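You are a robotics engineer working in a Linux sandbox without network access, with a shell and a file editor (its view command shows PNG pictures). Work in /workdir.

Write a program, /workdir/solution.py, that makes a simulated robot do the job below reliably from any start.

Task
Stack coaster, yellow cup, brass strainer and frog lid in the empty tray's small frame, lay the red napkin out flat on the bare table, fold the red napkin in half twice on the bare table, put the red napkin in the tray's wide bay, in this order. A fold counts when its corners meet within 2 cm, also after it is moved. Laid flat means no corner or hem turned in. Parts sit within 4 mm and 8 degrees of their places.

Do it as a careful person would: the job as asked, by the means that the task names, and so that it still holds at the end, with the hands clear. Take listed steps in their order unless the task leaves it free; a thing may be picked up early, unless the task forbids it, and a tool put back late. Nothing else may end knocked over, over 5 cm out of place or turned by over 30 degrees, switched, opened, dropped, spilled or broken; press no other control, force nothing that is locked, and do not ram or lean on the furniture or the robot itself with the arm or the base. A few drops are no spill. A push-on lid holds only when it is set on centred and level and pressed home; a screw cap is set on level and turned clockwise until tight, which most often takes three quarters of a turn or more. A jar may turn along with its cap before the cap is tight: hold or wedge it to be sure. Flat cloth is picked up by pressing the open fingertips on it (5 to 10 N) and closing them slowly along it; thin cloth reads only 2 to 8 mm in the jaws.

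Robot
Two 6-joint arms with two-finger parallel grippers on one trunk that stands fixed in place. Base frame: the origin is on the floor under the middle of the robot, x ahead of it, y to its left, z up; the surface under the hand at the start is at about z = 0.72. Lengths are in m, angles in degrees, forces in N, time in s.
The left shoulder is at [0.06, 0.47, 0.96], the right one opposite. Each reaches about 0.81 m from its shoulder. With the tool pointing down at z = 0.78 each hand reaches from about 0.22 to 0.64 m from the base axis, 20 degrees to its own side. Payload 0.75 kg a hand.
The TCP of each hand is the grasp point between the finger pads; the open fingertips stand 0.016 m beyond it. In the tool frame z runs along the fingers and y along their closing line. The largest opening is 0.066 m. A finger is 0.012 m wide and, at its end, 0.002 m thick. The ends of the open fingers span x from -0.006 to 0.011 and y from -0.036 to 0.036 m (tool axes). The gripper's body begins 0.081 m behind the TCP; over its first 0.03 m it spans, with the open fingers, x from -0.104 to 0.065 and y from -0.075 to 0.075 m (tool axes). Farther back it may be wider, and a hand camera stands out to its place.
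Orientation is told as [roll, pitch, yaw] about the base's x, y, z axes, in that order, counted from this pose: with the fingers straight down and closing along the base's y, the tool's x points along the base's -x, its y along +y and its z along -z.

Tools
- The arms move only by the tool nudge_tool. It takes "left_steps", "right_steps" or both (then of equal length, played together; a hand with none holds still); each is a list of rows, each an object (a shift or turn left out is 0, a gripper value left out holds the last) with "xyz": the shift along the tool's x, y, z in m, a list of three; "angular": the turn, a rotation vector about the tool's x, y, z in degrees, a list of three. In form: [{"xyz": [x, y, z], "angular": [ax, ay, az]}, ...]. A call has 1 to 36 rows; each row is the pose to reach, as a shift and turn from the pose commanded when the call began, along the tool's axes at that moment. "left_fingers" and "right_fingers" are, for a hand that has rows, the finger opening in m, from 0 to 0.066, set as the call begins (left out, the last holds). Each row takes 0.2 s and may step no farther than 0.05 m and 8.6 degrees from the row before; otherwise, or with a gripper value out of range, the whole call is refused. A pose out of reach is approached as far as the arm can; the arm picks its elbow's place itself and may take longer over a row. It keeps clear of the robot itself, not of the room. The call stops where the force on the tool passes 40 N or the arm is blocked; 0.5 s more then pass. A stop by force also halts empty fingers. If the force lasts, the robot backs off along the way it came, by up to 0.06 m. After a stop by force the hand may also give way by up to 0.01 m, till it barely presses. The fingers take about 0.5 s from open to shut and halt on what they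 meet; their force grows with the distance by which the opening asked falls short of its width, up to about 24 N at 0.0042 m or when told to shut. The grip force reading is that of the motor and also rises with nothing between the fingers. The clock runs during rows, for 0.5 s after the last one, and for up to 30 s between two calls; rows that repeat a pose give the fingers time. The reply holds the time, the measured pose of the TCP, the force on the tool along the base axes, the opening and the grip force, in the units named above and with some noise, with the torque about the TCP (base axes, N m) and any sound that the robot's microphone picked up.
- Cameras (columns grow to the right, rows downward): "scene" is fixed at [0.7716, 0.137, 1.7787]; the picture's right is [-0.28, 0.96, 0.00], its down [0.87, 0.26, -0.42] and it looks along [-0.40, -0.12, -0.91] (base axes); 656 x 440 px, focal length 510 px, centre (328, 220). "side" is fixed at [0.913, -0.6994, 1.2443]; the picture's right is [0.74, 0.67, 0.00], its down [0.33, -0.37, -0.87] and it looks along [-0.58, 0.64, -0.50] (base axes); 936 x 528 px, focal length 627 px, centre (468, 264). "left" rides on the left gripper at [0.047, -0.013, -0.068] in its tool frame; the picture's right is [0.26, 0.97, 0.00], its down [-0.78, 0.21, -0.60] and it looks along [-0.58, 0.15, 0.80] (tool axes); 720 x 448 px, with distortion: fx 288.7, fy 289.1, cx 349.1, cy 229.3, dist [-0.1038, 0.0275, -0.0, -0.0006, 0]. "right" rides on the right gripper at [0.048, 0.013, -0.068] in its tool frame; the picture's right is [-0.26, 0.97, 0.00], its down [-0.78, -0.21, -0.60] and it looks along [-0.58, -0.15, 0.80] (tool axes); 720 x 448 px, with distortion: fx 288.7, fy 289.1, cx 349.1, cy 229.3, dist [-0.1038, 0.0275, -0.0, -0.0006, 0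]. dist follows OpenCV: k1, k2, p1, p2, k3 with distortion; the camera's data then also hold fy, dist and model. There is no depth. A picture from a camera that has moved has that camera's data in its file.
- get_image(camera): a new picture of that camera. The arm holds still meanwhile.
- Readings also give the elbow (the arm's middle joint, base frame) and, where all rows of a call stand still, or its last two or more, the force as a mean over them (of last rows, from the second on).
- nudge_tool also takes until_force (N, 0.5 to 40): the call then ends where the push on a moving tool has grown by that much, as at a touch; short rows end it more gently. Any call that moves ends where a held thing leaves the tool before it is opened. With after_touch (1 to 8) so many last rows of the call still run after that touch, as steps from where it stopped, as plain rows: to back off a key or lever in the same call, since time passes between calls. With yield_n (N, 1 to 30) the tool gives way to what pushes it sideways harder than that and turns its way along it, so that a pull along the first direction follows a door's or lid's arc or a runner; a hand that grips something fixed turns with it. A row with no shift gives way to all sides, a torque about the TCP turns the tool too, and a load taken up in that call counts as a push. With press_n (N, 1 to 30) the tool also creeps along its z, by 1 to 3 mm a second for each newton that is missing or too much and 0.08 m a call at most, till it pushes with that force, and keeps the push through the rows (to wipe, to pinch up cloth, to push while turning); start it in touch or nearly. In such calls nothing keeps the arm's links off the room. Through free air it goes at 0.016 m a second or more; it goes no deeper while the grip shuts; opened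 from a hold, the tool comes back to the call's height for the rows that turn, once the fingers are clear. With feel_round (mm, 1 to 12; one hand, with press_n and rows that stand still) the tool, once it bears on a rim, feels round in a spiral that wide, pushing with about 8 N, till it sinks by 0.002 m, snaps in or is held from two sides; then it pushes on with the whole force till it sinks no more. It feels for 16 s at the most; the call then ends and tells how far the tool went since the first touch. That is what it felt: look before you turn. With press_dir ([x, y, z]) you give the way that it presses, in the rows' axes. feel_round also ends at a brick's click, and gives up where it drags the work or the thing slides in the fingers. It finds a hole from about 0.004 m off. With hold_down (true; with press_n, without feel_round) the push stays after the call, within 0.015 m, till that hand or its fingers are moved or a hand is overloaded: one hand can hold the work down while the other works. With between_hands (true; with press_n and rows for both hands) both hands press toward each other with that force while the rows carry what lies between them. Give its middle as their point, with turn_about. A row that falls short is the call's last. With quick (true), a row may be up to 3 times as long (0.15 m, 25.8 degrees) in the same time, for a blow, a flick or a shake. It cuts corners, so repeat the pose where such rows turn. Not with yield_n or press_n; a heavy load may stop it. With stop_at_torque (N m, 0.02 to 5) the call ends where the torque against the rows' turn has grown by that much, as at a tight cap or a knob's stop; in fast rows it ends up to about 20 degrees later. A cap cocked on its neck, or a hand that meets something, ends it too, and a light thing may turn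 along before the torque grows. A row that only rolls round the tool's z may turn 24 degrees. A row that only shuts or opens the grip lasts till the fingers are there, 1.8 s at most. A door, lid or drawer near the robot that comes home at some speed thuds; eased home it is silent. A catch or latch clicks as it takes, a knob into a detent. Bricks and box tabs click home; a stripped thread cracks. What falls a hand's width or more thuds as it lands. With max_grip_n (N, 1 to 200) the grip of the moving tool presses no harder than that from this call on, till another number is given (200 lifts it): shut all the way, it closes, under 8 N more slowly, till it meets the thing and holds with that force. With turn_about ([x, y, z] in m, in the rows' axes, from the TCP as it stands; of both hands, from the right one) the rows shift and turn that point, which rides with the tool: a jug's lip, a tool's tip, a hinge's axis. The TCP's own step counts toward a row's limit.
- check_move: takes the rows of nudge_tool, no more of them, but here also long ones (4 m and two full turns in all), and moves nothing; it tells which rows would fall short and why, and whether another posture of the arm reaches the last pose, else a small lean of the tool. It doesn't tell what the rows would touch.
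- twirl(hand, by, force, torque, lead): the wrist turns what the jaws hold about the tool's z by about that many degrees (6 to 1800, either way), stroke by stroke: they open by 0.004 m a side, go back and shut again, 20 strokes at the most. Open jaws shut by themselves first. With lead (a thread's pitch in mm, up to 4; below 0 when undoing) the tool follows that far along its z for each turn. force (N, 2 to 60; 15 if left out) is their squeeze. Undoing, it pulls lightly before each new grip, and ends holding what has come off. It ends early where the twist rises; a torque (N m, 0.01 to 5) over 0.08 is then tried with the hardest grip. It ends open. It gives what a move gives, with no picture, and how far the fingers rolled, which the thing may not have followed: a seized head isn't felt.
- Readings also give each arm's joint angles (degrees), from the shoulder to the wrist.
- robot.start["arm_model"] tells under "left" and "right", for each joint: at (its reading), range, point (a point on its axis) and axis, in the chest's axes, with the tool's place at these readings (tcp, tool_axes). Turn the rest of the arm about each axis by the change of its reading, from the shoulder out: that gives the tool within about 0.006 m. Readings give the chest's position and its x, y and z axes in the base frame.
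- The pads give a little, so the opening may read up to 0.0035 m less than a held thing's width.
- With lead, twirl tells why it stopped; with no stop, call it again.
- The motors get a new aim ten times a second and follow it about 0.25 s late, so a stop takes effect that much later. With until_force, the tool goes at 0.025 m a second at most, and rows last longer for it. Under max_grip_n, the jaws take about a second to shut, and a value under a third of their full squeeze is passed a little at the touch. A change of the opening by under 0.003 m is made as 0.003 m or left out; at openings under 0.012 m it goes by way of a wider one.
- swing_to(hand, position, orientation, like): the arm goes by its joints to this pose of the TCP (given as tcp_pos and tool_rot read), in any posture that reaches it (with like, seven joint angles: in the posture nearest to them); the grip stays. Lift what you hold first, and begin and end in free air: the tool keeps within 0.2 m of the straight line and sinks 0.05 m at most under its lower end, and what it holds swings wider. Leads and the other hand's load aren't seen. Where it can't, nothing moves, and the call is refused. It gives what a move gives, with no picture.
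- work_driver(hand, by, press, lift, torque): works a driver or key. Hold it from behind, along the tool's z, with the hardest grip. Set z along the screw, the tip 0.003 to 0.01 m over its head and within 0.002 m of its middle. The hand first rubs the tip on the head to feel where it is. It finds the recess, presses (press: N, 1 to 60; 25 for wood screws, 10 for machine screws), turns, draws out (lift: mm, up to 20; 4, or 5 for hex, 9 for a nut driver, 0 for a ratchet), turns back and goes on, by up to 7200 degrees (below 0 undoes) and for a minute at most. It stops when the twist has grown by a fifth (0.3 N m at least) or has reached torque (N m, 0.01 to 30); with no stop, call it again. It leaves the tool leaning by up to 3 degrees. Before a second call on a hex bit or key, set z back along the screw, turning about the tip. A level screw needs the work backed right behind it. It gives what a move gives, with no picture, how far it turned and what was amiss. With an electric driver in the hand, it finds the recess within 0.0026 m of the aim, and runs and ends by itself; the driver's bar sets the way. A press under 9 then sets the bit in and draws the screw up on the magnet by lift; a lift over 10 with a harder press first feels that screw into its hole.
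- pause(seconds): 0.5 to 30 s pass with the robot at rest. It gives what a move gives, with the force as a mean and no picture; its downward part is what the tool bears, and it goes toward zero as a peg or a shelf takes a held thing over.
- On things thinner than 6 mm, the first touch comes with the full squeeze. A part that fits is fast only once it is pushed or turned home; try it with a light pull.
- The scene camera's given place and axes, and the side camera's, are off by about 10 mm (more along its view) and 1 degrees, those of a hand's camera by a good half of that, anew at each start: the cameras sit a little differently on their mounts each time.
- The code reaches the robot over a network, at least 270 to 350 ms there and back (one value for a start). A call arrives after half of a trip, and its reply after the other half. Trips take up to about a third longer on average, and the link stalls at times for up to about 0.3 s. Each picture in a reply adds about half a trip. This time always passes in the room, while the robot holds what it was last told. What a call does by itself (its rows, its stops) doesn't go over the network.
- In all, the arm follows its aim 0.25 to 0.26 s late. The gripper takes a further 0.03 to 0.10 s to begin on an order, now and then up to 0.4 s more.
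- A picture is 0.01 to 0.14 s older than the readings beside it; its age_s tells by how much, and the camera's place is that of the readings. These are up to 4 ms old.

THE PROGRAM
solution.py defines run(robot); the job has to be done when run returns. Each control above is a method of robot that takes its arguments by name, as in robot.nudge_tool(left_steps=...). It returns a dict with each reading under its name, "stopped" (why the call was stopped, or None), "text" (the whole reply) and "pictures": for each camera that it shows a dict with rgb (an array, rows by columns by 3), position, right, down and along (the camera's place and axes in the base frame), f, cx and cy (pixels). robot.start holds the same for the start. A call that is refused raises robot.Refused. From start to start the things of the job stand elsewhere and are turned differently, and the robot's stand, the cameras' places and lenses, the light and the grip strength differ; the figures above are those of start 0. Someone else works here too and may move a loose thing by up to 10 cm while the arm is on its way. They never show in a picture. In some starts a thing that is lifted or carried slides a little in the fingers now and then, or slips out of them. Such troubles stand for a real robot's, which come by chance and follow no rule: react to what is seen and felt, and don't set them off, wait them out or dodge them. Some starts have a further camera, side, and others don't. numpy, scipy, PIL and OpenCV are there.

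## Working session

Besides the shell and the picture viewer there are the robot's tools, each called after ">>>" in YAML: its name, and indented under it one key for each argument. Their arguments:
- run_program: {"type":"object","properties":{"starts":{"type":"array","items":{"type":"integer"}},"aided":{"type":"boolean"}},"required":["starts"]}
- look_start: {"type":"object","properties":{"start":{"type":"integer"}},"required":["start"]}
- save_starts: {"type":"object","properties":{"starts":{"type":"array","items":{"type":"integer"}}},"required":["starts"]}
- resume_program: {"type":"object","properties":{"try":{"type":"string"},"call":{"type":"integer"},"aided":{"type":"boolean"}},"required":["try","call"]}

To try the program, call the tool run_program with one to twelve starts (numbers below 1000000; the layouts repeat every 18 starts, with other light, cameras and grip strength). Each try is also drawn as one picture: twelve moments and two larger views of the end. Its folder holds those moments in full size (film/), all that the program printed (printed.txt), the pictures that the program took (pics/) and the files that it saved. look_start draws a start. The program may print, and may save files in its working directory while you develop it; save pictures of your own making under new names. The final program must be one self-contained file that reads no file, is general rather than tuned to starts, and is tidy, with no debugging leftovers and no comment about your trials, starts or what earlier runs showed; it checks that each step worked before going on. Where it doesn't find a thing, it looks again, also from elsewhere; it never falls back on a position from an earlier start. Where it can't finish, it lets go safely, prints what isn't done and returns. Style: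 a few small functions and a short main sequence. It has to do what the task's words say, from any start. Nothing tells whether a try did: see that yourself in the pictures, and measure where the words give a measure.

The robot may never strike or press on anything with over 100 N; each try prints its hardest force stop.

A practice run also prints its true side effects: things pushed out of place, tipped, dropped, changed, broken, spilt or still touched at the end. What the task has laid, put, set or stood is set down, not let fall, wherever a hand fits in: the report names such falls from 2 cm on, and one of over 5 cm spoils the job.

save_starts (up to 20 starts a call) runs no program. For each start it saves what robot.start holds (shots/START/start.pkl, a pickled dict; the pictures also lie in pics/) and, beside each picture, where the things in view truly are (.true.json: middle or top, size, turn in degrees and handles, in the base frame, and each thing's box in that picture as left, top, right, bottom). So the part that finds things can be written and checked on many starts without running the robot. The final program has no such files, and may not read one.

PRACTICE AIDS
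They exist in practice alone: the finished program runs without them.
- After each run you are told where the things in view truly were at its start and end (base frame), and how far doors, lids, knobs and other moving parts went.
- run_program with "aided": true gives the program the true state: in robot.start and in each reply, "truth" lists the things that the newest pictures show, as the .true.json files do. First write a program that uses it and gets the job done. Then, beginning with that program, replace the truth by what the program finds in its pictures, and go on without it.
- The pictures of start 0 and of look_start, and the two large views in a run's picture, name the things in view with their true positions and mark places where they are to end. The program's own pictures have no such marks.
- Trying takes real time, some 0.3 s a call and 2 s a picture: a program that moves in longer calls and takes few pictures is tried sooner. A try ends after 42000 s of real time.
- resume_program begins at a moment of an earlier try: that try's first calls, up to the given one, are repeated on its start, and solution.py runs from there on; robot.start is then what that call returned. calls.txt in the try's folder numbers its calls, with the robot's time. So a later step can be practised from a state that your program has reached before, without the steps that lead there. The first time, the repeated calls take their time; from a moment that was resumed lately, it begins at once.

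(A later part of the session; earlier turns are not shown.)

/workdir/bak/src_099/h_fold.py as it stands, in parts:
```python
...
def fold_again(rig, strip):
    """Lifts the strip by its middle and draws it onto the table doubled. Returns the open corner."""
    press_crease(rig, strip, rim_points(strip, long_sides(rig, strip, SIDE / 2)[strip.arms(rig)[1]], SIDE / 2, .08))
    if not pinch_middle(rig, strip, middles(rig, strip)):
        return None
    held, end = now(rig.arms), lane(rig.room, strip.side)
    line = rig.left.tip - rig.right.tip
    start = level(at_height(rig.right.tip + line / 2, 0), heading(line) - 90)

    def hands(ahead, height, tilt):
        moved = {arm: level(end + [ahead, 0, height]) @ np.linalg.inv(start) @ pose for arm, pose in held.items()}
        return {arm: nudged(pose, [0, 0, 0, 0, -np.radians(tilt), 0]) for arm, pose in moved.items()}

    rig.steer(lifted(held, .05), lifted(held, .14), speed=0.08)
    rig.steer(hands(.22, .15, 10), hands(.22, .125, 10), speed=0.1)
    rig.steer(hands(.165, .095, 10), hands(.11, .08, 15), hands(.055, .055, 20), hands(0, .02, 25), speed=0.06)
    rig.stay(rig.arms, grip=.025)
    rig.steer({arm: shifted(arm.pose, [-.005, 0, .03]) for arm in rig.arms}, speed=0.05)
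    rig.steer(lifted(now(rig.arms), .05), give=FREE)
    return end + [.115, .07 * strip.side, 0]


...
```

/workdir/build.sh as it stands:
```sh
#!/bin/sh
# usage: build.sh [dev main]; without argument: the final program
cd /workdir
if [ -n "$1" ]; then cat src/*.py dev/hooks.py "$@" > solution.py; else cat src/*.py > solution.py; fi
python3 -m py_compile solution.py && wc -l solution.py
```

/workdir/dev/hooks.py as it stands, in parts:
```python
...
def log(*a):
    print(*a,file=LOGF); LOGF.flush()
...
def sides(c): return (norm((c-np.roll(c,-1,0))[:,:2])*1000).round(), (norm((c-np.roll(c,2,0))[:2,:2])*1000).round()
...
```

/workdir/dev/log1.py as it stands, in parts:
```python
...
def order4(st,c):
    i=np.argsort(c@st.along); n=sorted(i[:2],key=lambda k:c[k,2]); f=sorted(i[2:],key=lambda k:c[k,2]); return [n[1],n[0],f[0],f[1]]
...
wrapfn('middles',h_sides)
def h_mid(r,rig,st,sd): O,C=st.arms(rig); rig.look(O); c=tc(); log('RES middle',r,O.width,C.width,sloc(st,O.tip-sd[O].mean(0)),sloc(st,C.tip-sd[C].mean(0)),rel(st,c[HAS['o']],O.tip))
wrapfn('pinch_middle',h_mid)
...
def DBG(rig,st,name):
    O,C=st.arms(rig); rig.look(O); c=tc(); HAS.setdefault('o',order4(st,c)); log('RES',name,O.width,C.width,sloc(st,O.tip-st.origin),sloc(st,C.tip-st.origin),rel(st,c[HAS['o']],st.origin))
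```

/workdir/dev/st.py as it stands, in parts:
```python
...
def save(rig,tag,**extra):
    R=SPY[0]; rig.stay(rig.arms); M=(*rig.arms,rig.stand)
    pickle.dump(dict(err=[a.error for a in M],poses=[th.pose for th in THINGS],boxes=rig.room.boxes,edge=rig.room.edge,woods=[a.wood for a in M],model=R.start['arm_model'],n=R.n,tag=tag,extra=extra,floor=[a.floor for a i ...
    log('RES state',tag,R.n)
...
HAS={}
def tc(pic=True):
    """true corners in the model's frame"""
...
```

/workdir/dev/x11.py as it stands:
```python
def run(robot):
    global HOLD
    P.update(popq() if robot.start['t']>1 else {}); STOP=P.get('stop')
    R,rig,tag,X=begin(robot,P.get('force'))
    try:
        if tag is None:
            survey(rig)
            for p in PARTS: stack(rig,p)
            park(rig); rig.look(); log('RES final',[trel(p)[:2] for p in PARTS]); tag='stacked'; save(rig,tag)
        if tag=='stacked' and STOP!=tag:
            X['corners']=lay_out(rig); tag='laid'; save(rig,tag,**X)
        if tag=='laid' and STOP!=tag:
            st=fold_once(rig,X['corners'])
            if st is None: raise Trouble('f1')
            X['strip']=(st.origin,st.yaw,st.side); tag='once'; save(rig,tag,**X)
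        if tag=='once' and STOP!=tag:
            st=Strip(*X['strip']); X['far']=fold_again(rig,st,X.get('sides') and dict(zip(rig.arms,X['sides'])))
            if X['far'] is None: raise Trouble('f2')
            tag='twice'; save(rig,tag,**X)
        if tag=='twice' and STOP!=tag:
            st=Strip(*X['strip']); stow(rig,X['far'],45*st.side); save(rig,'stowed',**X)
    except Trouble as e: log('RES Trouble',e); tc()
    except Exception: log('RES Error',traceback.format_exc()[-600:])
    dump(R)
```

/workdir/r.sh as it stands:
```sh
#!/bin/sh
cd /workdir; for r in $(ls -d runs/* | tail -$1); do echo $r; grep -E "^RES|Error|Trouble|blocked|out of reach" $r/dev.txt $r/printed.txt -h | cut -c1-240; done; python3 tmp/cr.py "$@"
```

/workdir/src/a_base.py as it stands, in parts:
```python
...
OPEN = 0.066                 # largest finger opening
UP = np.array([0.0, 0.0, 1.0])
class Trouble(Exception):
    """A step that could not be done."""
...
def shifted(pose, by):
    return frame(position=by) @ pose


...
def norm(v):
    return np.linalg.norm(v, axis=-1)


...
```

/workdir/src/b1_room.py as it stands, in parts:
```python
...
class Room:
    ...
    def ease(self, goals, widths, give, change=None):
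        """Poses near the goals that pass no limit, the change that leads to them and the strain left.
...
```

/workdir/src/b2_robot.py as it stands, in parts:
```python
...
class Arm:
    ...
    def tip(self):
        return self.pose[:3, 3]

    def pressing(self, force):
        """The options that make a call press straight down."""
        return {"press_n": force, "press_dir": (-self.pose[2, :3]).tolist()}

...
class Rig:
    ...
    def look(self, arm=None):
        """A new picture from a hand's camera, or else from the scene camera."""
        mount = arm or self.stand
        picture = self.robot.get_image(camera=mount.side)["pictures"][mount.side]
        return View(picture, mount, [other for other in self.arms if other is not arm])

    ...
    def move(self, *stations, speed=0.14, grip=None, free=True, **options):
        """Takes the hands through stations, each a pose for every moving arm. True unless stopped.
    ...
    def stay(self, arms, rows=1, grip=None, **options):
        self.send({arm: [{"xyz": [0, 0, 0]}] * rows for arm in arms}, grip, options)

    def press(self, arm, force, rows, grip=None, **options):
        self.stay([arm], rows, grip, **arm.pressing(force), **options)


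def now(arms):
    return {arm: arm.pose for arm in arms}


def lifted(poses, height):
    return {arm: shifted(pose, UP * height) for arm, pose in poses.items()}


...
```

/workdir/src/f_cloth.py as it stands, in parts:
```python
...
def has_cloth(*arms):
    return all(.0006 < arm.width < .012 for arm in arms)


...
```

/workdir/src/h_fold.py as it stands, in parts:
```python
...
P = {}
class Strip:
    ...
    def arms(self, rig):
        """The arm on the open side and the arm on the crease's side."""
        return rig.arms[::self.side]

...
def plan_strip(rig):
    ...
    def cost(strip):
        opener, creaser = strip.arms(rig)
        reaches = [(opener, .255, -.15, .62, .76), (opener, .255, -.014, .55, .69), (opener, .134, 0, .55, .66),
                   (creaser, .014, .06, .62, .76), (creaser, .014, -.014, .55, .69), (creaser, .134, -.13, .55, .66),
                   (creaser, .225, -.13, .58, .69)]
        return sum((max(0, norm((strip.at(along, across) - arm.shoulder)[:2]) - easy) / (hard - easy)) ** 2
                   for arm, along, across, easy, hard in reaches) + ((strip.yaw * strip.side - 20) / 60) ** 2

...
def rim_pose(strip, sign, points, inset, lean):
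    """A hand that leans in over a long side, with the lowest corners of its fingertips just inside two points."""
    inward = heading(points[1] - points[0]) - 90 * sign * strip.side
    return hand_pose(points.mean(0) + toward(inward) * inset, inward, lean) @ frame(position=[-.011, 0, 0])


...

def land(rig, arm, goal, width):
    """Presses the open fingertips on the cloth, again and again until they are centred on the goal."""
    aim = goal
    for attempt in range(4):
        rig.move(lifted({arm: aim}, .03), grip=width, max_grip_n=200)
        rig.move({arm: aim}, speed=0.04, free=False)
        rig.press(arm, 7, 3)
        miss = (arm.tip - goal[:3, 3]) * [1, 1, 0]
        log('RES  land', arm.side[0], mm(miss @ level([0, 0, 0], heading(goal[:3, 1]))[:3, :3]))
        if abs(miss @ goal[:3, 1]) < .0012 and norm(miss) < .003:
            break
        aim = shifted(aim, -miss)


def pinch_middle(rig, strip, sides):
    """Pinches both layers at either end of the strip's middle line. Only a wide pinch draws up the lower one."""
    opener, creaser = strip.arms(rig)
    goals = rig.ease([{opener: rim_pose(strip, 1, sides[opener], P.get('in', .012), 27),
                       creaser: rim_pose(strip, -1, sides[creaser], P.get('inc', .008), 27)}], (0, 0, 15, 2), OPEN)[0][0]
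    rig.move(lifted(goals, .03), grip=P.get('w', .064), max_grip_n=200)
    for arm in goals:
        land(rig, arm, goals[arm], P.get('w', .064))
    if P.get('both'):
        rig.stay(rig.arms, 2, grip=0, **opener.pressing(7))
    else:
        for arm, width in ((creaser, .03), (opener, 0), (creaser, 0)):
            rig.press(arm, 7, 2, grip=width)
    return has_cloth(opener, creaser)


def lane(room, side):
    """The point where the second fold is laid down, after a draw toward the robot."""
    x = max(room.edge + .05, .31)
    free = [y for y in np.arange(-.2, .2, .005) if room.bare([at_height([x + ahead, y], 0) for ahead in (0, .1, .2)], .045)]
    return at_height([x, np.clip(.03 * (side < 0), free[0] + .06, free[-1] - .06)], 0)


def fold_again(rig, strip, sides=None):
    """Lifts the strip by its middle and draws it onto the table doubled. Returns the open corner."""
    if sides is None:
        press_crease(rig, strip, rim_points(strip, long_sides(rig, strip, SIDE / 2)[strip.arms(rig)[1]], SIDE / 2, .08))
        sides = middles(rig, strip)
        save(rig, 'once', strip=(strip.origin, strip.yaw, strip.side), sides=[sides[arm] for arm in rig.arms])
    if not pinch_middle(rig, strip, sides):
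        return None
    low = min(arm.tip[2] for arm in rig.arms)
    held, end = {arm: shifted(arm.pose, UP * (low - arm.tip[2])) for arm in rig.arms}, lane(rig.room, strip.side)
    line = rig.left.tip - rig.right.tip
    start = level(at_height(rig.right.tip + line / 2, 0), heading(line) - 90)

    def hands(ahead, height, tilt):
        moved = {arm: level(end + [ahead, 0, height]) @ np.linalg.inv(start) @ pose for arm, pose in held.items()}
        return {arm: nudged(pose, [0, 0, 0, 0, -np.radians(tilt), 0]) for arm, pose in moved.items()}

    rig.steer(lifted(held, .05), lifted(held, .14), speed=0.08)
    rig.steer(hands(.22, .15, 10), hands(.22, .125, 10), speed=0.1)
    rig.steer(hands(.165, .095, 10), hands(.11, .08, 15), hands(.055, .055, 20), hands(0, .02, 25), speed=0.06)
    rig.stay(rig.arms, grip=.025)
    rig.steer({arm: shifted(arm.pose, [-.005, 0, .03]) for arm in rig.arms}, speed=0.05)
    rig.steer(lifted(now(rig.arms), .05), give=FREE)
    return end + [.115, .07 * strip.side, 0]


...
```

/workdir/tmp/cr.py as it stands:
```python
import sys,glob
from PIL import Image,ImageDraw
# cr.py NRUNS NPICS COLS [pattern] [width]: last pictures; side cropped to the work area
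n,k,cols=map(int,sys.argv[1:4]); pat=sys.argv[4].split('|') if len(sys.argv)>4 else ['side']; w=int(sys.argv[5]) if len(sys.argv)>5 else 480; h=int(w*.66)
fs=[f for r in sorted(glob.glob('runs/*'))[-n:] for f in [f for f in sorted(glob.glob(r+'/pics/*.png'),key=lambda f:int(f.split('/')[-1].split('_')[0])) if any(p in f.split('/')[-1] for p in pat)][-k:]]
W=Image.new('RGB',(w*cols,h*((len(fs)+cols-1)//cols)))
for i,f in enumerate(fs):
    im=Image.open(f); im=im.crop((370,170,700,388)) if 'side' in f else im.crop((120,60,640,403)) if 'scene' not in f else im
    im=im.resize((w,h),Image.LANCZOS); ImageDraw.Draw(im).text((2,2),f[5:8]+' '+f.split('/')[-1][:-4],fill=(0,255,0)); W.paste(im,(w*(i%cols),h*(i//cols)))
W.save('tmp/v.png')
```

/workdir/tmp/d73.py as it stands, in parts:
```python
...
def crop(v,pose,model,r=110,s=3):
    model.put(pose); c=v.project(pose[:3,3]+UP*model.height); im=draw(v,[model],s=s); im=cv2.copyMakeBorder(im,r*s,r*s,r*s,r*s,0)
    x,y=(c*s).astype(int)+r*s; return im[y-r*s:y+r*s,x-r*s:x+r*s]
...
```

```bash
cd /workdir && ./r.sh 2 3 3 'right|side' 500
```

```text
runs/105_start1
RES Q dict(stop='twice')
RES  land r [-3, -4, 0]
RES  land r [0, 2, 0]
RES  land l [3, -4, 0]
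RES  land l [0, 1, 0]
RES hookerr dle',r,O.width,C.width,sloc(st,O.tip-sd[O].mean(0)),sloc(st,C.tip-sd[C].mean(0)),rel(st,c[HAS['o']],O.tip))
KeyError: 'o'
RES hookerr  after(r,*a,**k)
KeyError: 'o'
RES state twice 358
runs/106_start1
RES Q dict(stop='twice',both=1)
RES  land r [-3, -4, 0]
RES  land r [0, 2, 0]
RES  land l [3, -5, 0]
RES  land l [0, 2, 0]
RES hookerr dle',r,O.width,C.width,sloc(st,O.tip-sd[O].mean(0)),sloc(st,C.tip-sd[C].mean(0)),rel(st,c[HAS['o']],O.tip))
KeyError: 'o'
RES hookerr  after(r,*a,**k)
KeyError: 'o'
RES state twice 356
```

View /workdir/tmp/v.png

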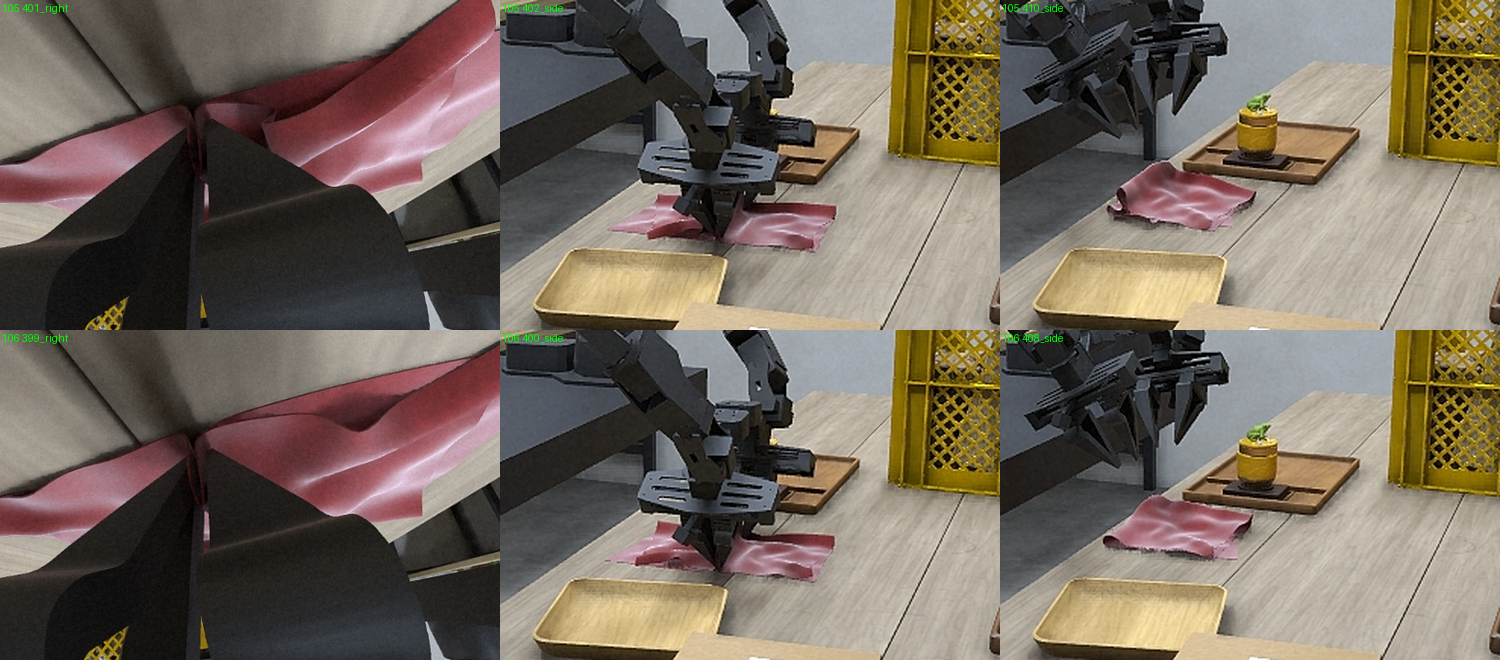

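```bash
cd /workdir && python3 - <<'E'
s=open('src/h_fold.py').read()
s=s.replace("""        rig.move({arm: aim}, speed=0.04, free=False)
        rig.press(arm, 7, 3)
""","""        DBG(rig, HAS['st'], 'hover')
        rig.move({arm: aim}, speed=0.04, free=False)
        rig.press(arm, P.get('f', 7), 3)
        DBG(rig, HAS['st'], 'down')
""").replace("""    opener, creaser = strip.arms(rig)
    goals = rig.ease([{opener""","""    opener, creaser = strip.arms(rig)
    HAS['st'] = strip
    goals = rig.ease([{opener""").replace("""        rig.stay(rig.arms, 2, grip=0, **opener.pressing(7))
""","""        for w in (.04, .02, 0):
            rig.stay(rig.arms, 2, grip=w, **opener.pressing(P.get('f', 7)))
            DBG(rig, strip, 'closing')
        raise Trouble('enough')
""")
open('src/h_fold.py','w').write(s)
E
printf "dict(stop='twice',both=1)\n" > dev/q.txt; ./build.sh dev/st.py dev/log1.py dev/x11.py
```

```text
1745 solution.py
```

>>> resume_program:
  try: "runs/100_start1"
  call: 332
  aided: true

```text
start 1: the program ran to its end; ended at 635 s after 39 calls; force stops 0; side effects: guest napkin is still touched; picture: runs/107_start1/film.png
truly, at the start (base frame, m): wooden coaster middle [0.575, 0.3, 0.728], turned -81.0 degrees; yellow guest cup middle [0.564, 0.192, 0.745], turned -87.0 degrees; brass strainer middle [0.48, 0.098, 0.736], turned -136.0 degrees; frog lid middle [0.374, 0.106, 0.737], turned -177.0 degrees; red napkin middle [0.407, -0.265, 0.738], its own corners [[0.317, -0.209, 0.749], [0.343, -0.345, 0.748], [0.499, -0.321, 0.725], [0.462, -0.175, 0.73]], 31% lying open; bare table top [0.493, 0.04, 0.72], turned -90.0 degrees; tray's wide bay top [0.385, 0.364, 0.726], turned -90.0 degrees; bamboo dish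 middle [0.41, -0.265, 0.731], turned -77.0 degrees; guest tray middle [0.385, 0.32, 0.728], turned -90.0 degrees; spare wooden slat middle [0.692, 0.385, 0.886], turned -90.0 degrees; white tea cup middle [0.702, 0.458, 0.872], turned 145.0 degrees
truly, at the end (base frame, m): wooden coaster middle [0.384, 0.22, 0.734], turned -90.0 degrees; yellow guest cup middle [0.385, 0.22, 0.765], turned -167.0 degrees; brass strainer middle [0.386, 0.221, 0.784], turned -131.0 degrees; frog lid middle [0.386, 0.222, 0.811], turned -155.0 degrees; red napkin middle [0.426, -0.014, 0.725], its own corners [[0.305, -0.09, 0.721], [0.329, -0.089, 0.724], [0.542, -0.064, 0.726], [0.543, -0.064, 0.721]], 40% lying open; bare table top [0.493, 0.04, 0.72], turned -90.0 degrees; tray's wide bay top [0.385, 0.36, 0.726], turned -90.0 degrees; bamboo dish middle [0.41, -0.265, 0.731], turned -77.0 degrees; guest tray middle [0.385, 0.316, 0.728], turned -90.0 degrees; moss-glazed tasting cup middle [0.799, -0.031, 0.754], turned 150.0 degrees; white-rimmed tasting cup middle [0.795, 0.153, 0.754], turned -160.0 degrees; wooden tea tray middle [0.815, 0.015, 0.73], turned -91.0 degrees; black tasting cup middle [0.824, -0.13, 0.756], turned 125.0 degrees; pitted tasting cup middle [0.827, 0.057, 0.756], turned 175.0 degrees; tea serving jug middle [0.813, -0.269, 0.764], turned -130.0 degrees
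```

```bash
cd /workdir && ./r.sh 1 12 4 'right' 440
```

```text
runs/107_start1
RES Q dict(stop='twice',both=1)
RES hover 0.0641 0.0641 [142, -22, 39] [143, -115, 41] [[3, 0, 2], [-5, 5, 1], [271, -6, 1], [278, -10, 11]]
RES down 0.0641 0.0641 [144, -23, 3] [143, -115, 40] [[4, 0, 3], [-4, 5, 1], [271, -6, 1], [279, -10, 11]]
RES  land r [-3, -3, 0]
RES hover 0.0641 0.0641 [134, -14, 26] [143, -115, 40] [[4, 0, 2], [-4, 5, 1], [271, -4, 1], [277, -7, 11]]
RES down 0.0641 0.0641 [141, -18, 3] [143, -116, 39] [[4, 0, 2], [-4, 5, 1], [271, -4, 1], [277, -7, 11]]
RES  land r [0, 2, 0]
RES hover 0.0641 0.0641 [142, -18, 3] [142, -115, 38] [[4, 0, 2], [-4, 5, 1], [271, -4, 1], [277, -7, 10]]
RES down 0.0641 0.0641 [142, -19, 3] [142, -112, 5] [[4, -1, 2], [-4, 5, 1], [272, -4, 1], [279, -7, 10]]
RES  land l [2, -4, 0]
RES hover 0.0641 0.0641 [143, -19, 3] [135, -125, 26] [[4, 0, 3], [-4, 5, 1], [272, -6, 1], [278, -10, 10]]
RES down 0.0641 0.0641 [143, -19, 3] [141, -117, 6] [[4, 0, 3], [-4, 5, 1], [272, -6, 1], [278, -10, 10]]
RES  land l [1, 1, 0]
RES closing 0.0394 0.04 [148, -21, 3] [145, -114, 6] [[21, 3, 2], [14, 8, 1], [266, -6, 1], [271, -11, 10]]
RES closing 0.0191 0.0191 [148, -22, 3] [145, -113, 6] [[34, 2, 2], [21, 8, 1], [262, -8, 1], [262, -7, 3]]
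RES closing 0.0032 0.0035 [150, -21, 3] [145, -112, 6] [[42, 2, 4], [18, 1, 1], [257, -10, 1], [256, -10, 6]]
RES pinch_middle Trouble enough
RES fold_again Trouble enough
RES Trouble enough
```

View /workdir/tmp/v.png

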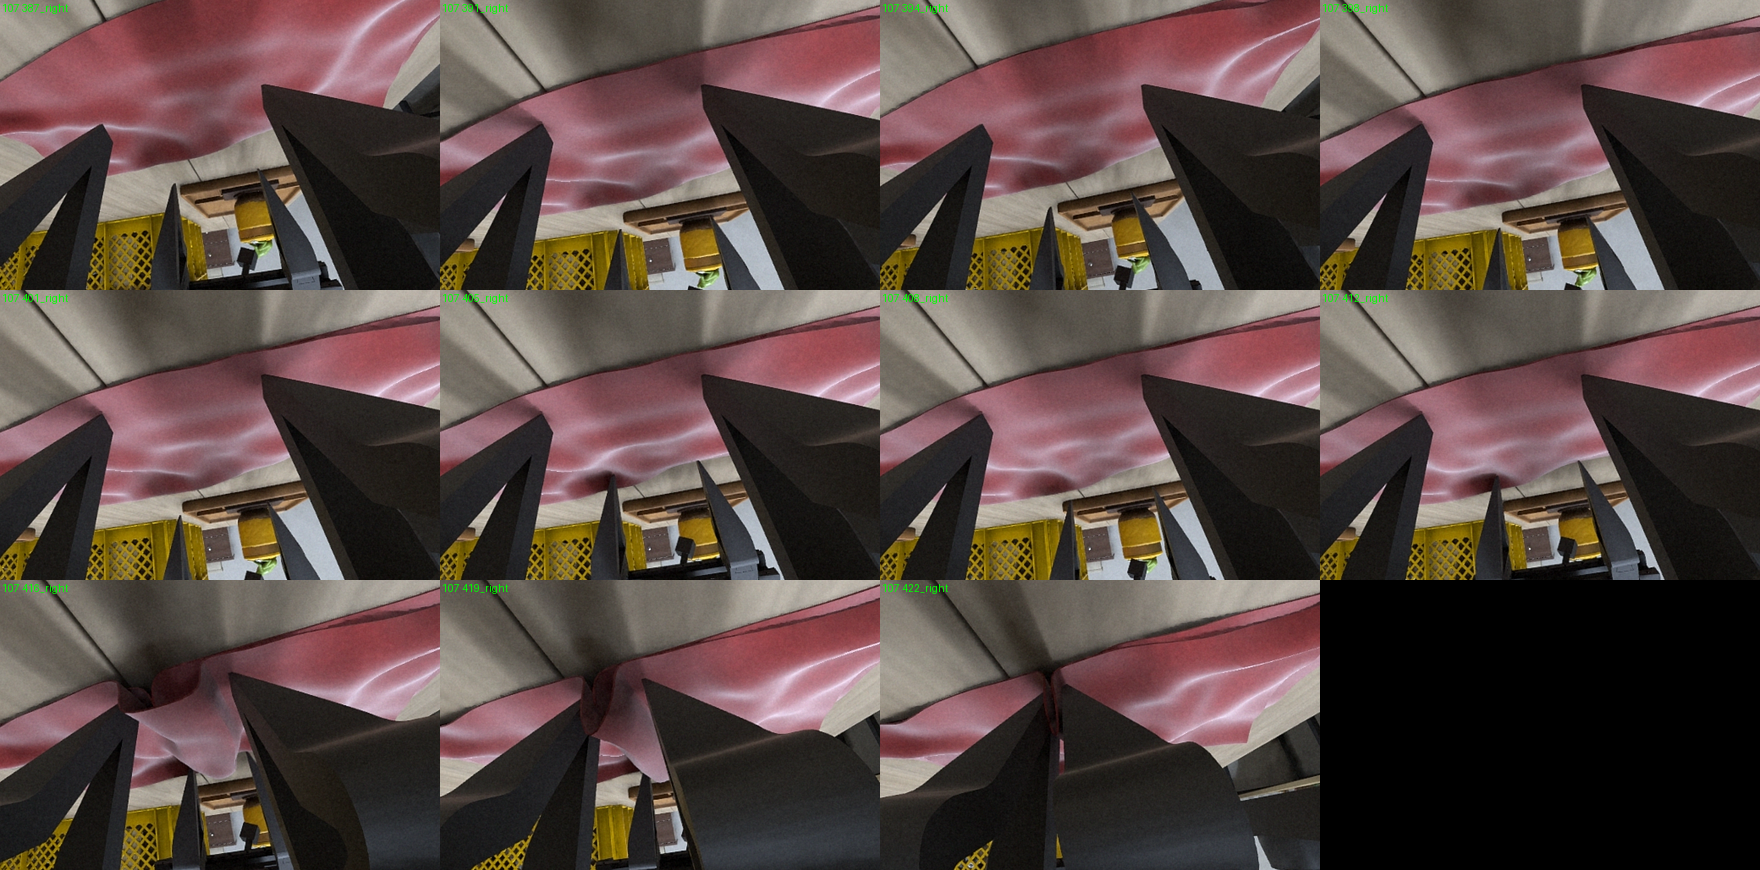

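```bash
cd /workdir && python3 - <<'E'
s=open('src/h_fold.py').read()
s=s.replace("""        DBG(rig, HAS['st'], 'hover')
""","").replace("""        DBG(rig, HAS['st'], 'down')
""","").replace("for w in (.04, .02, 0):","for w in P.get('ws', (.04, .02, 0)):").replace("P.get('in', .012), 27)","P.get('in', .012), P.get('ol', 27))")
open('src/h_fold.py','w').write(s)
E
printf "{'both':1,'f':15}\n{'both':1,'in':.022}\n{'both':1,'in':.022,'f':15}\n" > dev/q.txt; ./build.sh dev/st.py dev/log1.py dev/x11.py
```

```text
1743 solution.py
```

>>> resume_program:
  try: "runs/100_start1"
  call: 332
  aided: true

```text
start 1: the program ran to its end; ended at 626 s after 26 calls; force stops 0; side effects: guest napkin is still touched; picture: runs/108_start1/film.png
truly, at the start (base frame, m): wooden coaster middle [0.575, 0.3, 0.728], turned -81.0 degrees; yellow guest cup middle [0.564, 0.192, 0.745], turned -87.0 degrees; brass strainer middle [0.48, 0.098, 0.736], turned -136.0 degrees; frog lid middle [0.374, 0.106, 0.737], turned -177.0 degrees; red napkin middle [0.407, -0.265, 0.738], its own corners [[0.317, -0.209, 0.749], [0.343, -0.345, 0.748], [0.499, -0.321, 0.725], [0.462, -0.175, 0.73]], 31% lying open; bare table top [0.493, 0.04, 0.72], turned -90.0 degrees; tray's wide bay top [0.385, 0.364, 0.726], turned -90.0 degrees; bamboo dish middle [0.41, -0.265, 0.731], turned -77.0 degrees; guest tray middle [0.385, 0.32, 0.728], turned -90.0 degrees; spare wooden slat middle [0.692, 0.385, 0.886], turned -90.0 degrees; white tea cup middle [0.702, 0.458, 0.872], turned 145.0 degrees
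truly, at the end (base frame, m): wooden coaster middle [0.384, 0.22, 0.734], turned -90.0 degrees; yellow guest cup middle [0.385, 0.22, 0.765], turned -167.0 degrees; brass strainer middle [0.386, 0.221, 0.784], turned -131.0 degrees; frog lid middle [0.386, 0.222, 0.811], turned -155.0 degrees; red napkin middle [0.428, -0.014, 0.727], its own corners [[0.3, -0.081, 0.721], [0.332, -0.085, 0.722], [0.543, -0.059, 0.729], [0.544, -0.061, 0.721]], 38% lying open; bare table top [0.493, 0.04, 0.72], turned -90.0 degrees; tray's wide bay top [0.385, 0.36, 0.726], turned -90.0 degrees; bamboo dish middle [0.41, -0.265, 0.731], turned -77.0 degrees; guest tray middle [0.385, 0.316, 0.728], turned -90.0 degrees; moss-glazed tasting cup middle [0.799, -0.031, 0.754], turned 150.0 degrees; wooden tea tray middle [0.815, 0.015, 0.73], turned -91.0 degrees; white-rimmed tasting cup middle [0.795, 0.153, 0.754], turned -160.0 degrees; black tasting cup middle [0.824, -0.13, 0.756], turned 125.0 degrees; pitted tasting cup middle [0.827, 0.057, 0.756], turned 175.0 degrees; tea serving jug middle [0.813, -0.269, 0.764], turned -130.0 degrees
```

>>> resume_program:
  try: "runs/100_start1"
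  call: 332
  aided: true

```text
start 1: the program ran to its end; ended at 622 s after 23 calls; force stops 0; side effects: guest napkin is still touched; picture: runs/109_start1/film.png
truly, at the start (base frame, m): wooden coaster middle [0.575, 0.3, 0.728], turned -81.0 degrees; yellow guest cup middle [0.564, 0.192, 0.745], turned -87.0 degrees; brass strainer middle [0.48, 0.098, 0.736], turned -136.0 degrees; frog lid middle [0.374, 0.106, 0.737], turned -177.0 degrees; red napkin middle [0.407, -0.265, 0.738], its own corners [[0.317, -0.209, 0.749], [0.343, -0.345, 0.748], [0.499, -0.321, 0.725], [0.462, -0.175, 0.73]], 31% lying open; bare table top [0.493, 0.04, 0.72], turned -90.0 degrees; tray's wide bay top [0.385, 0.364, 0.726], turned -90.0 degrees; bamboo dish middle [0.41, -0.265, 0.731], turned -77.0 degrees; guest tray middle [0.385, 0.32, 0.728], turned -90.0 degrees; spare wooden slat middle [0.692, 0.385, 0.886], turned -90.0 degrees; white tea cup middle [0.702, 0.458, 0.872], turned 145.0 degrees
truly, at the end (base frame, m): wooden coaster middle [0.384, 0.22, 0.734], turned -90.0 degrees; yellow guest cup middle [0.385, 0.22, 0.765], turned -167.0 degrees; brass strainer middle [0.386, 0.221, 0.784], turned -131.0 degrees; frog lid middle [0.386, 0.222, 0.811], turned -155.0 degrees; red napkin middle [0.424, -0.014, 0.725], its own corners [[0.31, -0.092, 0.721], [0.324, -0.089, 0.724], [0.541, -0.062, 0.73], [0.539, -0.065, 0.721]], 39% lying open; bare table top [0.493, 0.04, 0.72], turned -90.0 degrees; tray's wide bay top [0.385, 0.36, 0.726], turned -90.0 degrees; bamboo dish middle [0.41, -0.265, 0.731], turned -77.0 degrees; guest tray middle [0.385, 0.316, 0.728], turned -90.0 degrees; moss-glazed tasting cup middle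 [0.799, -0.031, 0.754], turned 150.0 degrees; wooden tea tray middle [0.815, 0.015, 0.73], turned -91.0 degrees; white-rimmed tasting cup middle [0.795, 0.153, 0.754], turned -160.0 degrees; black tasting cup middle [0.824, -0.13, 0.756], turned 125.0 degrees; pitted tasting cup middle [0.827, 0.057, 0.756], turned 175.0 degrees; tea serving jug middle [0.813, -0.269, 0.764], turned -130.0 degrees
```

>>> resume_program:
  try: "runs/100_start1"
  call: 332
  aided: true

```text
start 1: the program ran to its end; ended at 622 s after 23 calls; force stops 0; side effects: guest napkin is still touched; picture: runs/110_start1/film.png
truly, at the start (base frame, m): wooden coaster middle [0.575, 0.3, 0.728], turned -81.0 degrees; yellow guest cup middle [0.564, 0.192, 0.745], turned -87.0 degrees; brass strainer middle [0.48, 0.098, 0.736], turned -136.0 degrees; frog lid middle [0.374, 0.106, 0.737], turned -177.0 degrees; red napkin middle [0.407, -0.265, 0.738], its own corners [[0.317, -0.209, 0.749], [0.343, -0.345, 0.748], [0.499, -0.321, 0.725], [0.462, -0.175, 0.73]], 31% lying open; bare table top [0.493, 0.04, 0.72], turned -90.0 degrees; tray's wide bay top [0.385, 0.364, 0.726], turned -90.0 degrees; bamboo dish middle [0.41, -0.265, 0.731], turned -77.0 degrees; guest tray middle [0.385, 0.32, 0.728], turned -90.0 degrees; spare wooden slat middle [0.692, 0.385, 0.886], turned -90.0 degrees; white tea cup middle [0.702, 0.458, 0.872], turned 145.0 degrees
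truly, at the end (base frame, m): wooden coaster middle [0.384, 0.22, 0.734], turned -90.0 degrees; yellow guest cup middle [0.385, 0.22, 0.765], turned -167.0 degrees; brass strainer middle [0.386, 0.221, 0.784], turned -131.0 degrees; frog lid middle [0.386, 0.222, 0.811], turned -155.0 degrees; red napkin middle [0.425, -0.014, 0.725], its own corners [[0.313, -0.091, 0.721], [0.328, -0.085, 0.723], [0.541, -0.062, 0.728], [0.538, -0.068, 0.721]], 38% lying open; bare table top [0.493, 0.04, 0.72], turned -90.0 degrees; tray's wide bay top [0.385, 0.36, 0.726], turned -90.0 degrees; bamboo dish middle [0.41, -0.265, 0.731], turned -77.0 degrees; guest tray middle [0.385, 0.316, 0.728], turned -90.0 degrees; moss-glazed tasting cup middle [0.799, -0.031, 0.754], turned 150.0 degrees; wooden tea tray middle [0.815, 0.015, 0.73], turned -91.0 degrees; white-rimmed tasting cup middle [0.795, 0.153, 0.754], turned -160.0 degrees; black tasting cup middle [0.824, -0.13, 0.756], turned 125.0 degrees; pitted tasting cup middle [0.827, 0.057, 0.756], turned 175.0 degrees; tea serving jug middle [0.813, -0.269, 0.764], turned -130.0 degrees
```

```bash
cd /workdir && ./r.sh 3 3 3 'right' 440 | grep -v enough
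```

```text
runs/108_start1
RES Q {'both':1,'f':15}
RES  land r [-6, -6, 0]
RES  land r [-1, 2, 0]
RES  land l [5, -7, 0]
RES  land l [2, 1, 0]
RES  land l [-1, 0, 0]
RES closing 0.04 0.0403 [146, -21, 3] [143, -114, 5] [[20, -3, 2], [12, 4, 1], [264, 1, 1], [269, -8, 9]]
RES closing 0.0186 0.0194 [147, -22, 3] [142, -112, 6] [[33, -3, 2], [20, 3, 1], [257, -2, 1], [259, -7, 8]]
RES closing 0.0032 0.0026 [154, -28, 3] [149, -103, 6] [[45, -1, 2], [13, -8, 1], [258, -12, 1], [257, -15, 9]]
runs/109_start1
RES Q {'both':1,'in':.022}
RES  land r [-3, -4, 0]
RES  land r [0, 2, 0]
RES  land l [4, -3, 0]
RES  land l [-1, 0, 0]
RES closing 0.04 0.04 [146, -30, 3] [141, -113, 6] [[15, -3, 2], [3, -1, 1], [266, -10, 1], [271, -13, 9]]
RES closing 0.0188 0.0186 [147, -30, 3] [141, -111, 6] [[25, -4, 3], [12, -2, 1], [260, -9, 1], [263, -13, 9]]
RES closing 0.0032 0.0029 [148, -31, 3] [142, -110, 6] [[37, 2, 4], [22, 4, 1], [253, -9, 1], [255, -12, 10]]
runs/110_start1
RES Q {'both':1,'in':.022,'f':15}
RES  land r [-6, -5, 0]
RES  land r [1, 0, 0]
RES  land l [6, -7, 0]
RES  land l [0, 1, 0]
RES closing 0.04 0.0391 [144, -32, 3] [141, -113, 6] [[23, 0, 3], [15, 5, 1], [262, -1, 1], [268, -10, 10]]
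RES closing 0.0194 0.0203 [145, -34, 3] [141, -111, 6] [[35, 0, 4], [27, 7, 1], [253, -3, 1], [259, -10, 10]]
RES closing 0.0046 0.0072 [147, -34, 3] [142, -110, 6] [[41, -2, 3], [25, 3, 1], [251, -6, 1], [255, -12, 8]]
```

```bash
cd /workdir
python3 - <<'E'
s=open('src/h_fold.py').read()
a=s.index('def land('); b=s.index('def lane')
s=s[:a]+'''def land(rig, arm, goal):
    """Presses the open fingertips on the cloth, again and again until they are centred on the goal."""
    aim = goal
    for attempt in range(4):
        rig.move(lifted({arm: aim}, .03))
        rig.move({arm: aim}, speed=0.04, free=False)
        rig.press(arm, P.get('f', 10), 3)
        miss = (arm.tip - goal[:3, 3]) * [1, 1, 0]
        if abs(miss @ goal[:3, 1]) < .0012 and norm(miss) < .003:
            break
        aim = shifted(aim, -miss)


def pinch_middle(rig, strip, sides):
    """Pinches the strip's middle line at either end. Only a wide pinch well inside the hems takes both layers."""
    opener, creaser = strip.arms(rig)
    goals = rig.ease([{opener: rim_pose(strip, 1, sides[opener], P.get('in', .022), 27),
                       creaser: rim_pose(strip, -1, sides[creaser], P.get('inc', .008), 27)}], (0, 0, 15, 2), OPEN)[0][0]
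    rig.move(lifted(goals, .03), grip=.064, max_grip_n=200)
    for arm in goals:
        land(rig, arm, goals[arm])
    for width in (.04, .02, 0):
        rig.stay(rig.arms, 2, grip=width, **opener.pressing(P.get('f', 10)))
    return has_cloth(opener, creaser)


'''+s[b:]
s=s.replace("""    low = min(arm.tip[2] for arm in rig.arms)
    held, end = {arm: shifted(arm.pose, UP * (low - arm.tip[2])) for arm in rig.arms}, lane(rig.room, strip.side)
""","""    held, end = now(rig.arms), lane(rig.room, strip.side)
""")
open('src/h_fold.py','w').write(s)
s=open('dev/log1.py').read()
s=s.replace("O,C=st.arms(rig); rig.look(O); c=tc(); log('RES middle'","O,C=st.arms(rig); rig.look(O); c=tc(); HAS.setdefault('o',order4(st,c)); log('RES middle'")
open('dev/log1.py','w').write(s)
E
printf "{}\n" > dev/q.txt; ./build.sh dev/st.py dev/log1.py dev/x11.py
```

```text
1734 solution.py
```

>>> resume_program:
  try: "runs/100_start1"
  call: 332
  aided: true

```text
start 1: the program ran to its end; ended at 702 s after 58 calls; force stops 0; side effects: none; picture: runs/111_start1/film.png
truly, at the start (base frame, m): wooden coaster middle [0.575, 0.3, 0.728], turned -81.0 degrees; yellow guest cup middle [0.564, 0.192, 0.745], turned -87.0 degrees; brass strainer middle [0.48, 0.098, 0.736], turned -136.0 degrees; frog lid middle [0.374, 0.106, 0.737], turned -177.0 degrees; red napkin middle [0.407, -0.265, 0.738], its own corners [[0.317, -0.209, 0.749], [0.343, -0.345, 0.748], [0.499, -0.321, 0.725], [0.462, -0.175, 0.73]], 31% lying open; bare table top [0.493, 0.04, 0.72], turned -90.0 degrees; tray's wide bay top [0.385, 0.364, 0.726], turned -90.0 degrees; bamboo dish middle [0.41, -0.265, 0.731], turned -77.0 degrees; guest tray middle [0.385, 0.32, 0.728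], turned -90.0 degrees; spare wooden slat middle [0.692, 0.385, 0.886], turned -90.0 degrees; white tea cup middle [0.702, 0.458, 0.872], turned 145.0 degrees
truly, at the end (base frame, m): wooden coaster middle [0.384, 0.22, 0.734], turned -90.0 degrees; yellow guest cup middle [0.385, 0.22, 0.765], turned -167.0 degrees; brass strainer middle [0.386, 0.221, 0.784], turned -131.0 degrees; frog lid middle [0.386, 0.222, 0.811], turned -155.0 degrees; red napkin middle [0.344, 0.364, 0.739], its own corners [[0.36, 0.458, 0.736], [0.301, 0.359, 0.736], [0.463, 0.278, 0.744], [0.456, 0.292, 0.731]], 36% lying open; bare table top [0.493, 0.04, 0.72], turned -90.0 degrees; tray's wide bay top [0.385, 0.36, 0.726], turned -90.0 degrees; guest tray middle [0.385, 0.316, 0.728], turned -90.0 degrees; bamboo dish middle [0.41, -0.265, 0.731], turned -77.0 degrees
```

```bash
cd /workdir && ./r.sh 1 6 3 'right|side|left' 500
```

```text
runs/111_start1
RES Q {}
RES middle True 0.0029 0.0041 [5, -34, 1] [0, 25, 4] [[-80, 36, 2], [-112, 41, -2], [104, 25, -2], [105, 21, 6]]
RES F2 49 [[-27, 10, 8], [-2, 17, 5], [12, -13, 1], [16, -13, 1]] [-19, 3, 4]
RES state twice 372
RES  close [('l', 2, [2, 3, 2], 151)]
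RES  sweep True [('l', 0.0049, 'hd-45 t10>-45', [1, -10, 2], [[-22, 0, -11], [-12, -20, 4], [-23, -7, -18], [-11, -1, 1]])]
RES STOW True 207 [[71, -68, 11], [-25, 98, 16], [-84, -1, 16], [78, -82, 24]]
RES state stowed 390
```

View /workdir/tmp/v.png

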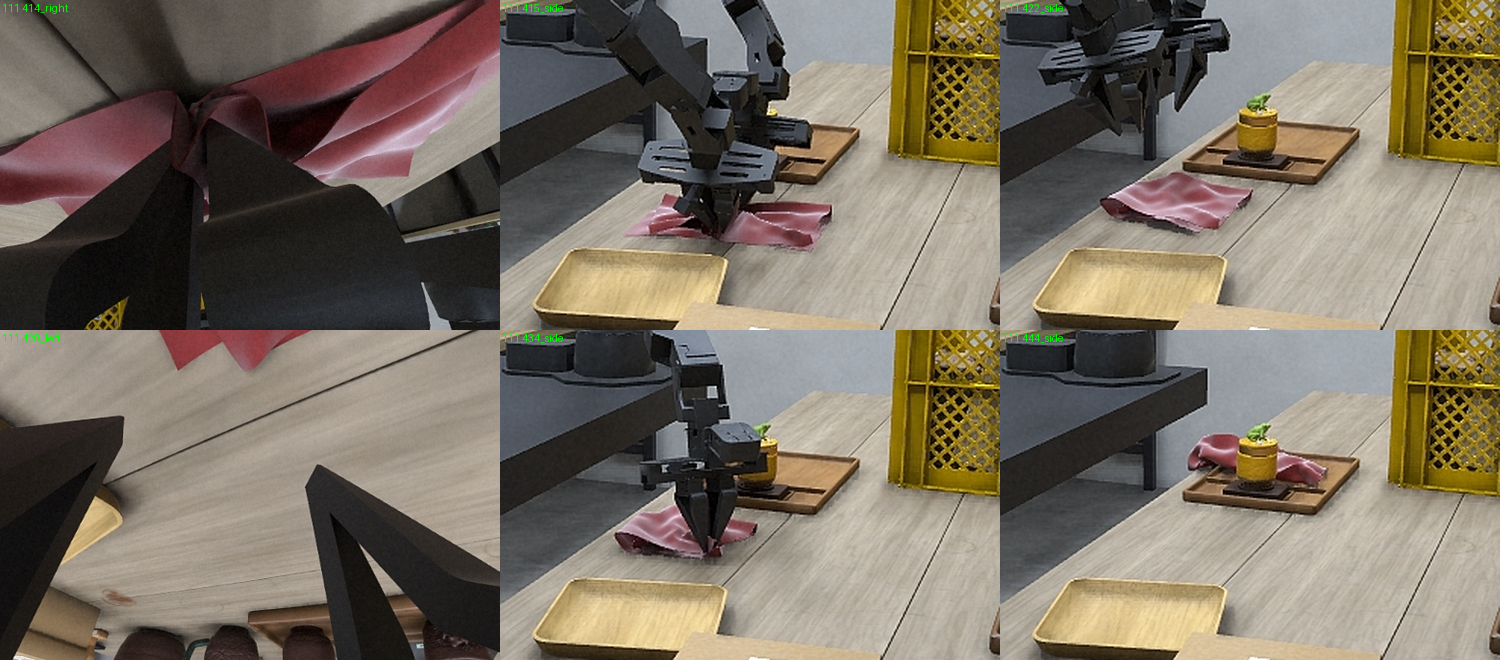

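```bash
cd /workdir && for r in 106 109 110 111; do echo $r; grep -E "fingers': 0.0(4|2|)," runs/${r}_start1/dev.txt | head -3 | sed -E "s/'press_dir': \[[^]]*\]//; s/\['left_mean.*//" | cut -c1-260; done; python3 - <<'E'
from PIL import Image
W=Image.new('RGB',(1600,450))
g=lambda im:im.point(lambda v:int(255*(v/255)**.6))
W.paste(g(Image.open('/workdir/runs/111_start1/pics/414_right.png').crop((220,60,700,330)).resize((800,450),Image.LANCZOS)),(0,0))
W.paste(g(Image.open('/workdir/runs/111_start1/pics/415_side.png').crop((440,270,600,360)).resize((800,450),Image.LANCZOS)),(800,0))
W.save('/workdir/tmp/v.png')
E
```

```text
106
#346 t=615.1 rt=64 2 {'press_n': 7, , 'left_fingers': 0.0, 'right_fingers': 0.0} l:[0.4297, 0.0442, 0.7443][-0.9, -31.4, -86.8] F[-1.8, 2.1, 11.1] w0.0032 r:[0.4287, -0.0692, 0.739][-1.2, -29.0, 97.2] F[-3.8, -3.5, 10.7] w0.0032  
109
#346 t=610.9 rt=44 2 {'press_n': 7, , 'left_fingers': 0.04, 'right_fingers': 0.04} l:[0.4264, 0.0445, 0.7438][-1.4, -33.2, -86.2] F[-6.2, 4.6, 11.4] w0.04 r:[0.4276, -0.0601, 0.7389][-1.4, -30.7, 97.9] F[-0.8, -1.9, 10.9] w0.04  
#349 t=613.7 rt=58 2 {'press_n': 7, , 'left_fingers': 0.02, 'right_fingers': 0.02} l:[0.4267, 0.0431, 0.744][-1.1, -33.2, -86.4] F[-4.8, 5.0, 11.9] w0.0186 r:[0.4282, -0.0599, 0.7389][-1.4, -30.8, 97.7] F[-5.5, -4.9, 10.5] w0.0188  
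#352 t=620.7 rt=101 2 {'press_n': 7, , 'left_fingers': 0.0, 'right_fingers': 0.0} l:[0.4272, 0.042, 0.7439][-0.9, -33.4, -86.7] F[-4.1, 3.8, 10.5] w0.0029 r:[0.4293, -0.0588, 0.7388][-1.6, -30.8, 98.0] F[-2.4, -2.5, 10.1] w0.0032  
110
#346 t=610.4 rt=52 2 {'press_n': 15, , 'left_fingers': 0.04, 'right_fingers': 0.04} l:[0.4258, 0.0444, 0.7439][-1.0, -33.6, -86.0] F[-5.8, 6.1, 17.0] w0.0391 r:[0.4254, -0.058, 0.7389][-1.7, -31.4, 97.6] F[-3.2, -3.5, 16.7] w0.04  
#349 t=613.2 rt=66 2 {'press_n': 15, , 'left_fingers': 0.02, 'right_fingers': 0.02} l:[0.4263, 0.0429, 0.7436][-0.6, -33.8, -86.6] F[-5.8, 3.9, 17.4] w0.0203 r:[0.4256, -0.0566, 0.7387][-2.0, -31.6, 97.7] F[-0.5, -0.8, 16.9] w0.0194  
#352 t=620.2 rt=107 2 {'press_n': 15, , 'left_fingers': 0.0, 'right_fingers': 0.0} l:[0.4271, 0.0421, 0.7436][-0.5, -33.9, -86.6] F[-2.7, 1.1, 16.0] w0.0072 r:[0.4277, -0.0562, 0.7388][-2.3, -31.6, 97.8] F[-2.5, -2.4, 15.7] w0.0046  
111
#358 t=627.8 rt=91 2 {'press_n': 10, , 'left_fingers': 0.04, 'right_fingers': 0.04} l:[0.4266, 0.0429, 0.7442][-1.3, -33.3, -86.3] F[-5.9, 6.4, 12.8] w0.0383 r:[0.4256, -0.0599, 0.739][-1.7, -31.0, 97.4] F[-4.8, -4.2, 12.4] w0.0403  
#359 t=629.6 rt=101 2 {'press_n': 10, , 'left_fingers': 0.02, 'right_fingers': 0.02} l:[0.426, 0.0413, 0.7439][-1.1, -33.5, -86.7] F[-6.5, 5.9, 13.4] w0.02 r:[0.4261, -0.0582, 0.7386][-1.9, -31.2, 97.7] F[-0.6, -1.4, 12.3] w0.0191  
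#360 t=635.6 rt=135 2 {'press_n': 10, , 'left_fingers': 0.0, 'right_fingers': 0.0} l:[0.4272, 0.0405, 0.7441][-0.6, -33.3, -87.0] F[-3.7, 3.9, 13.5] w0.0041 r:[0.4265, -0.0576, 0.7388][-2.1, -31.2, 97.8] F[-4.9, -2.6, 12.0] w0.0029  
```

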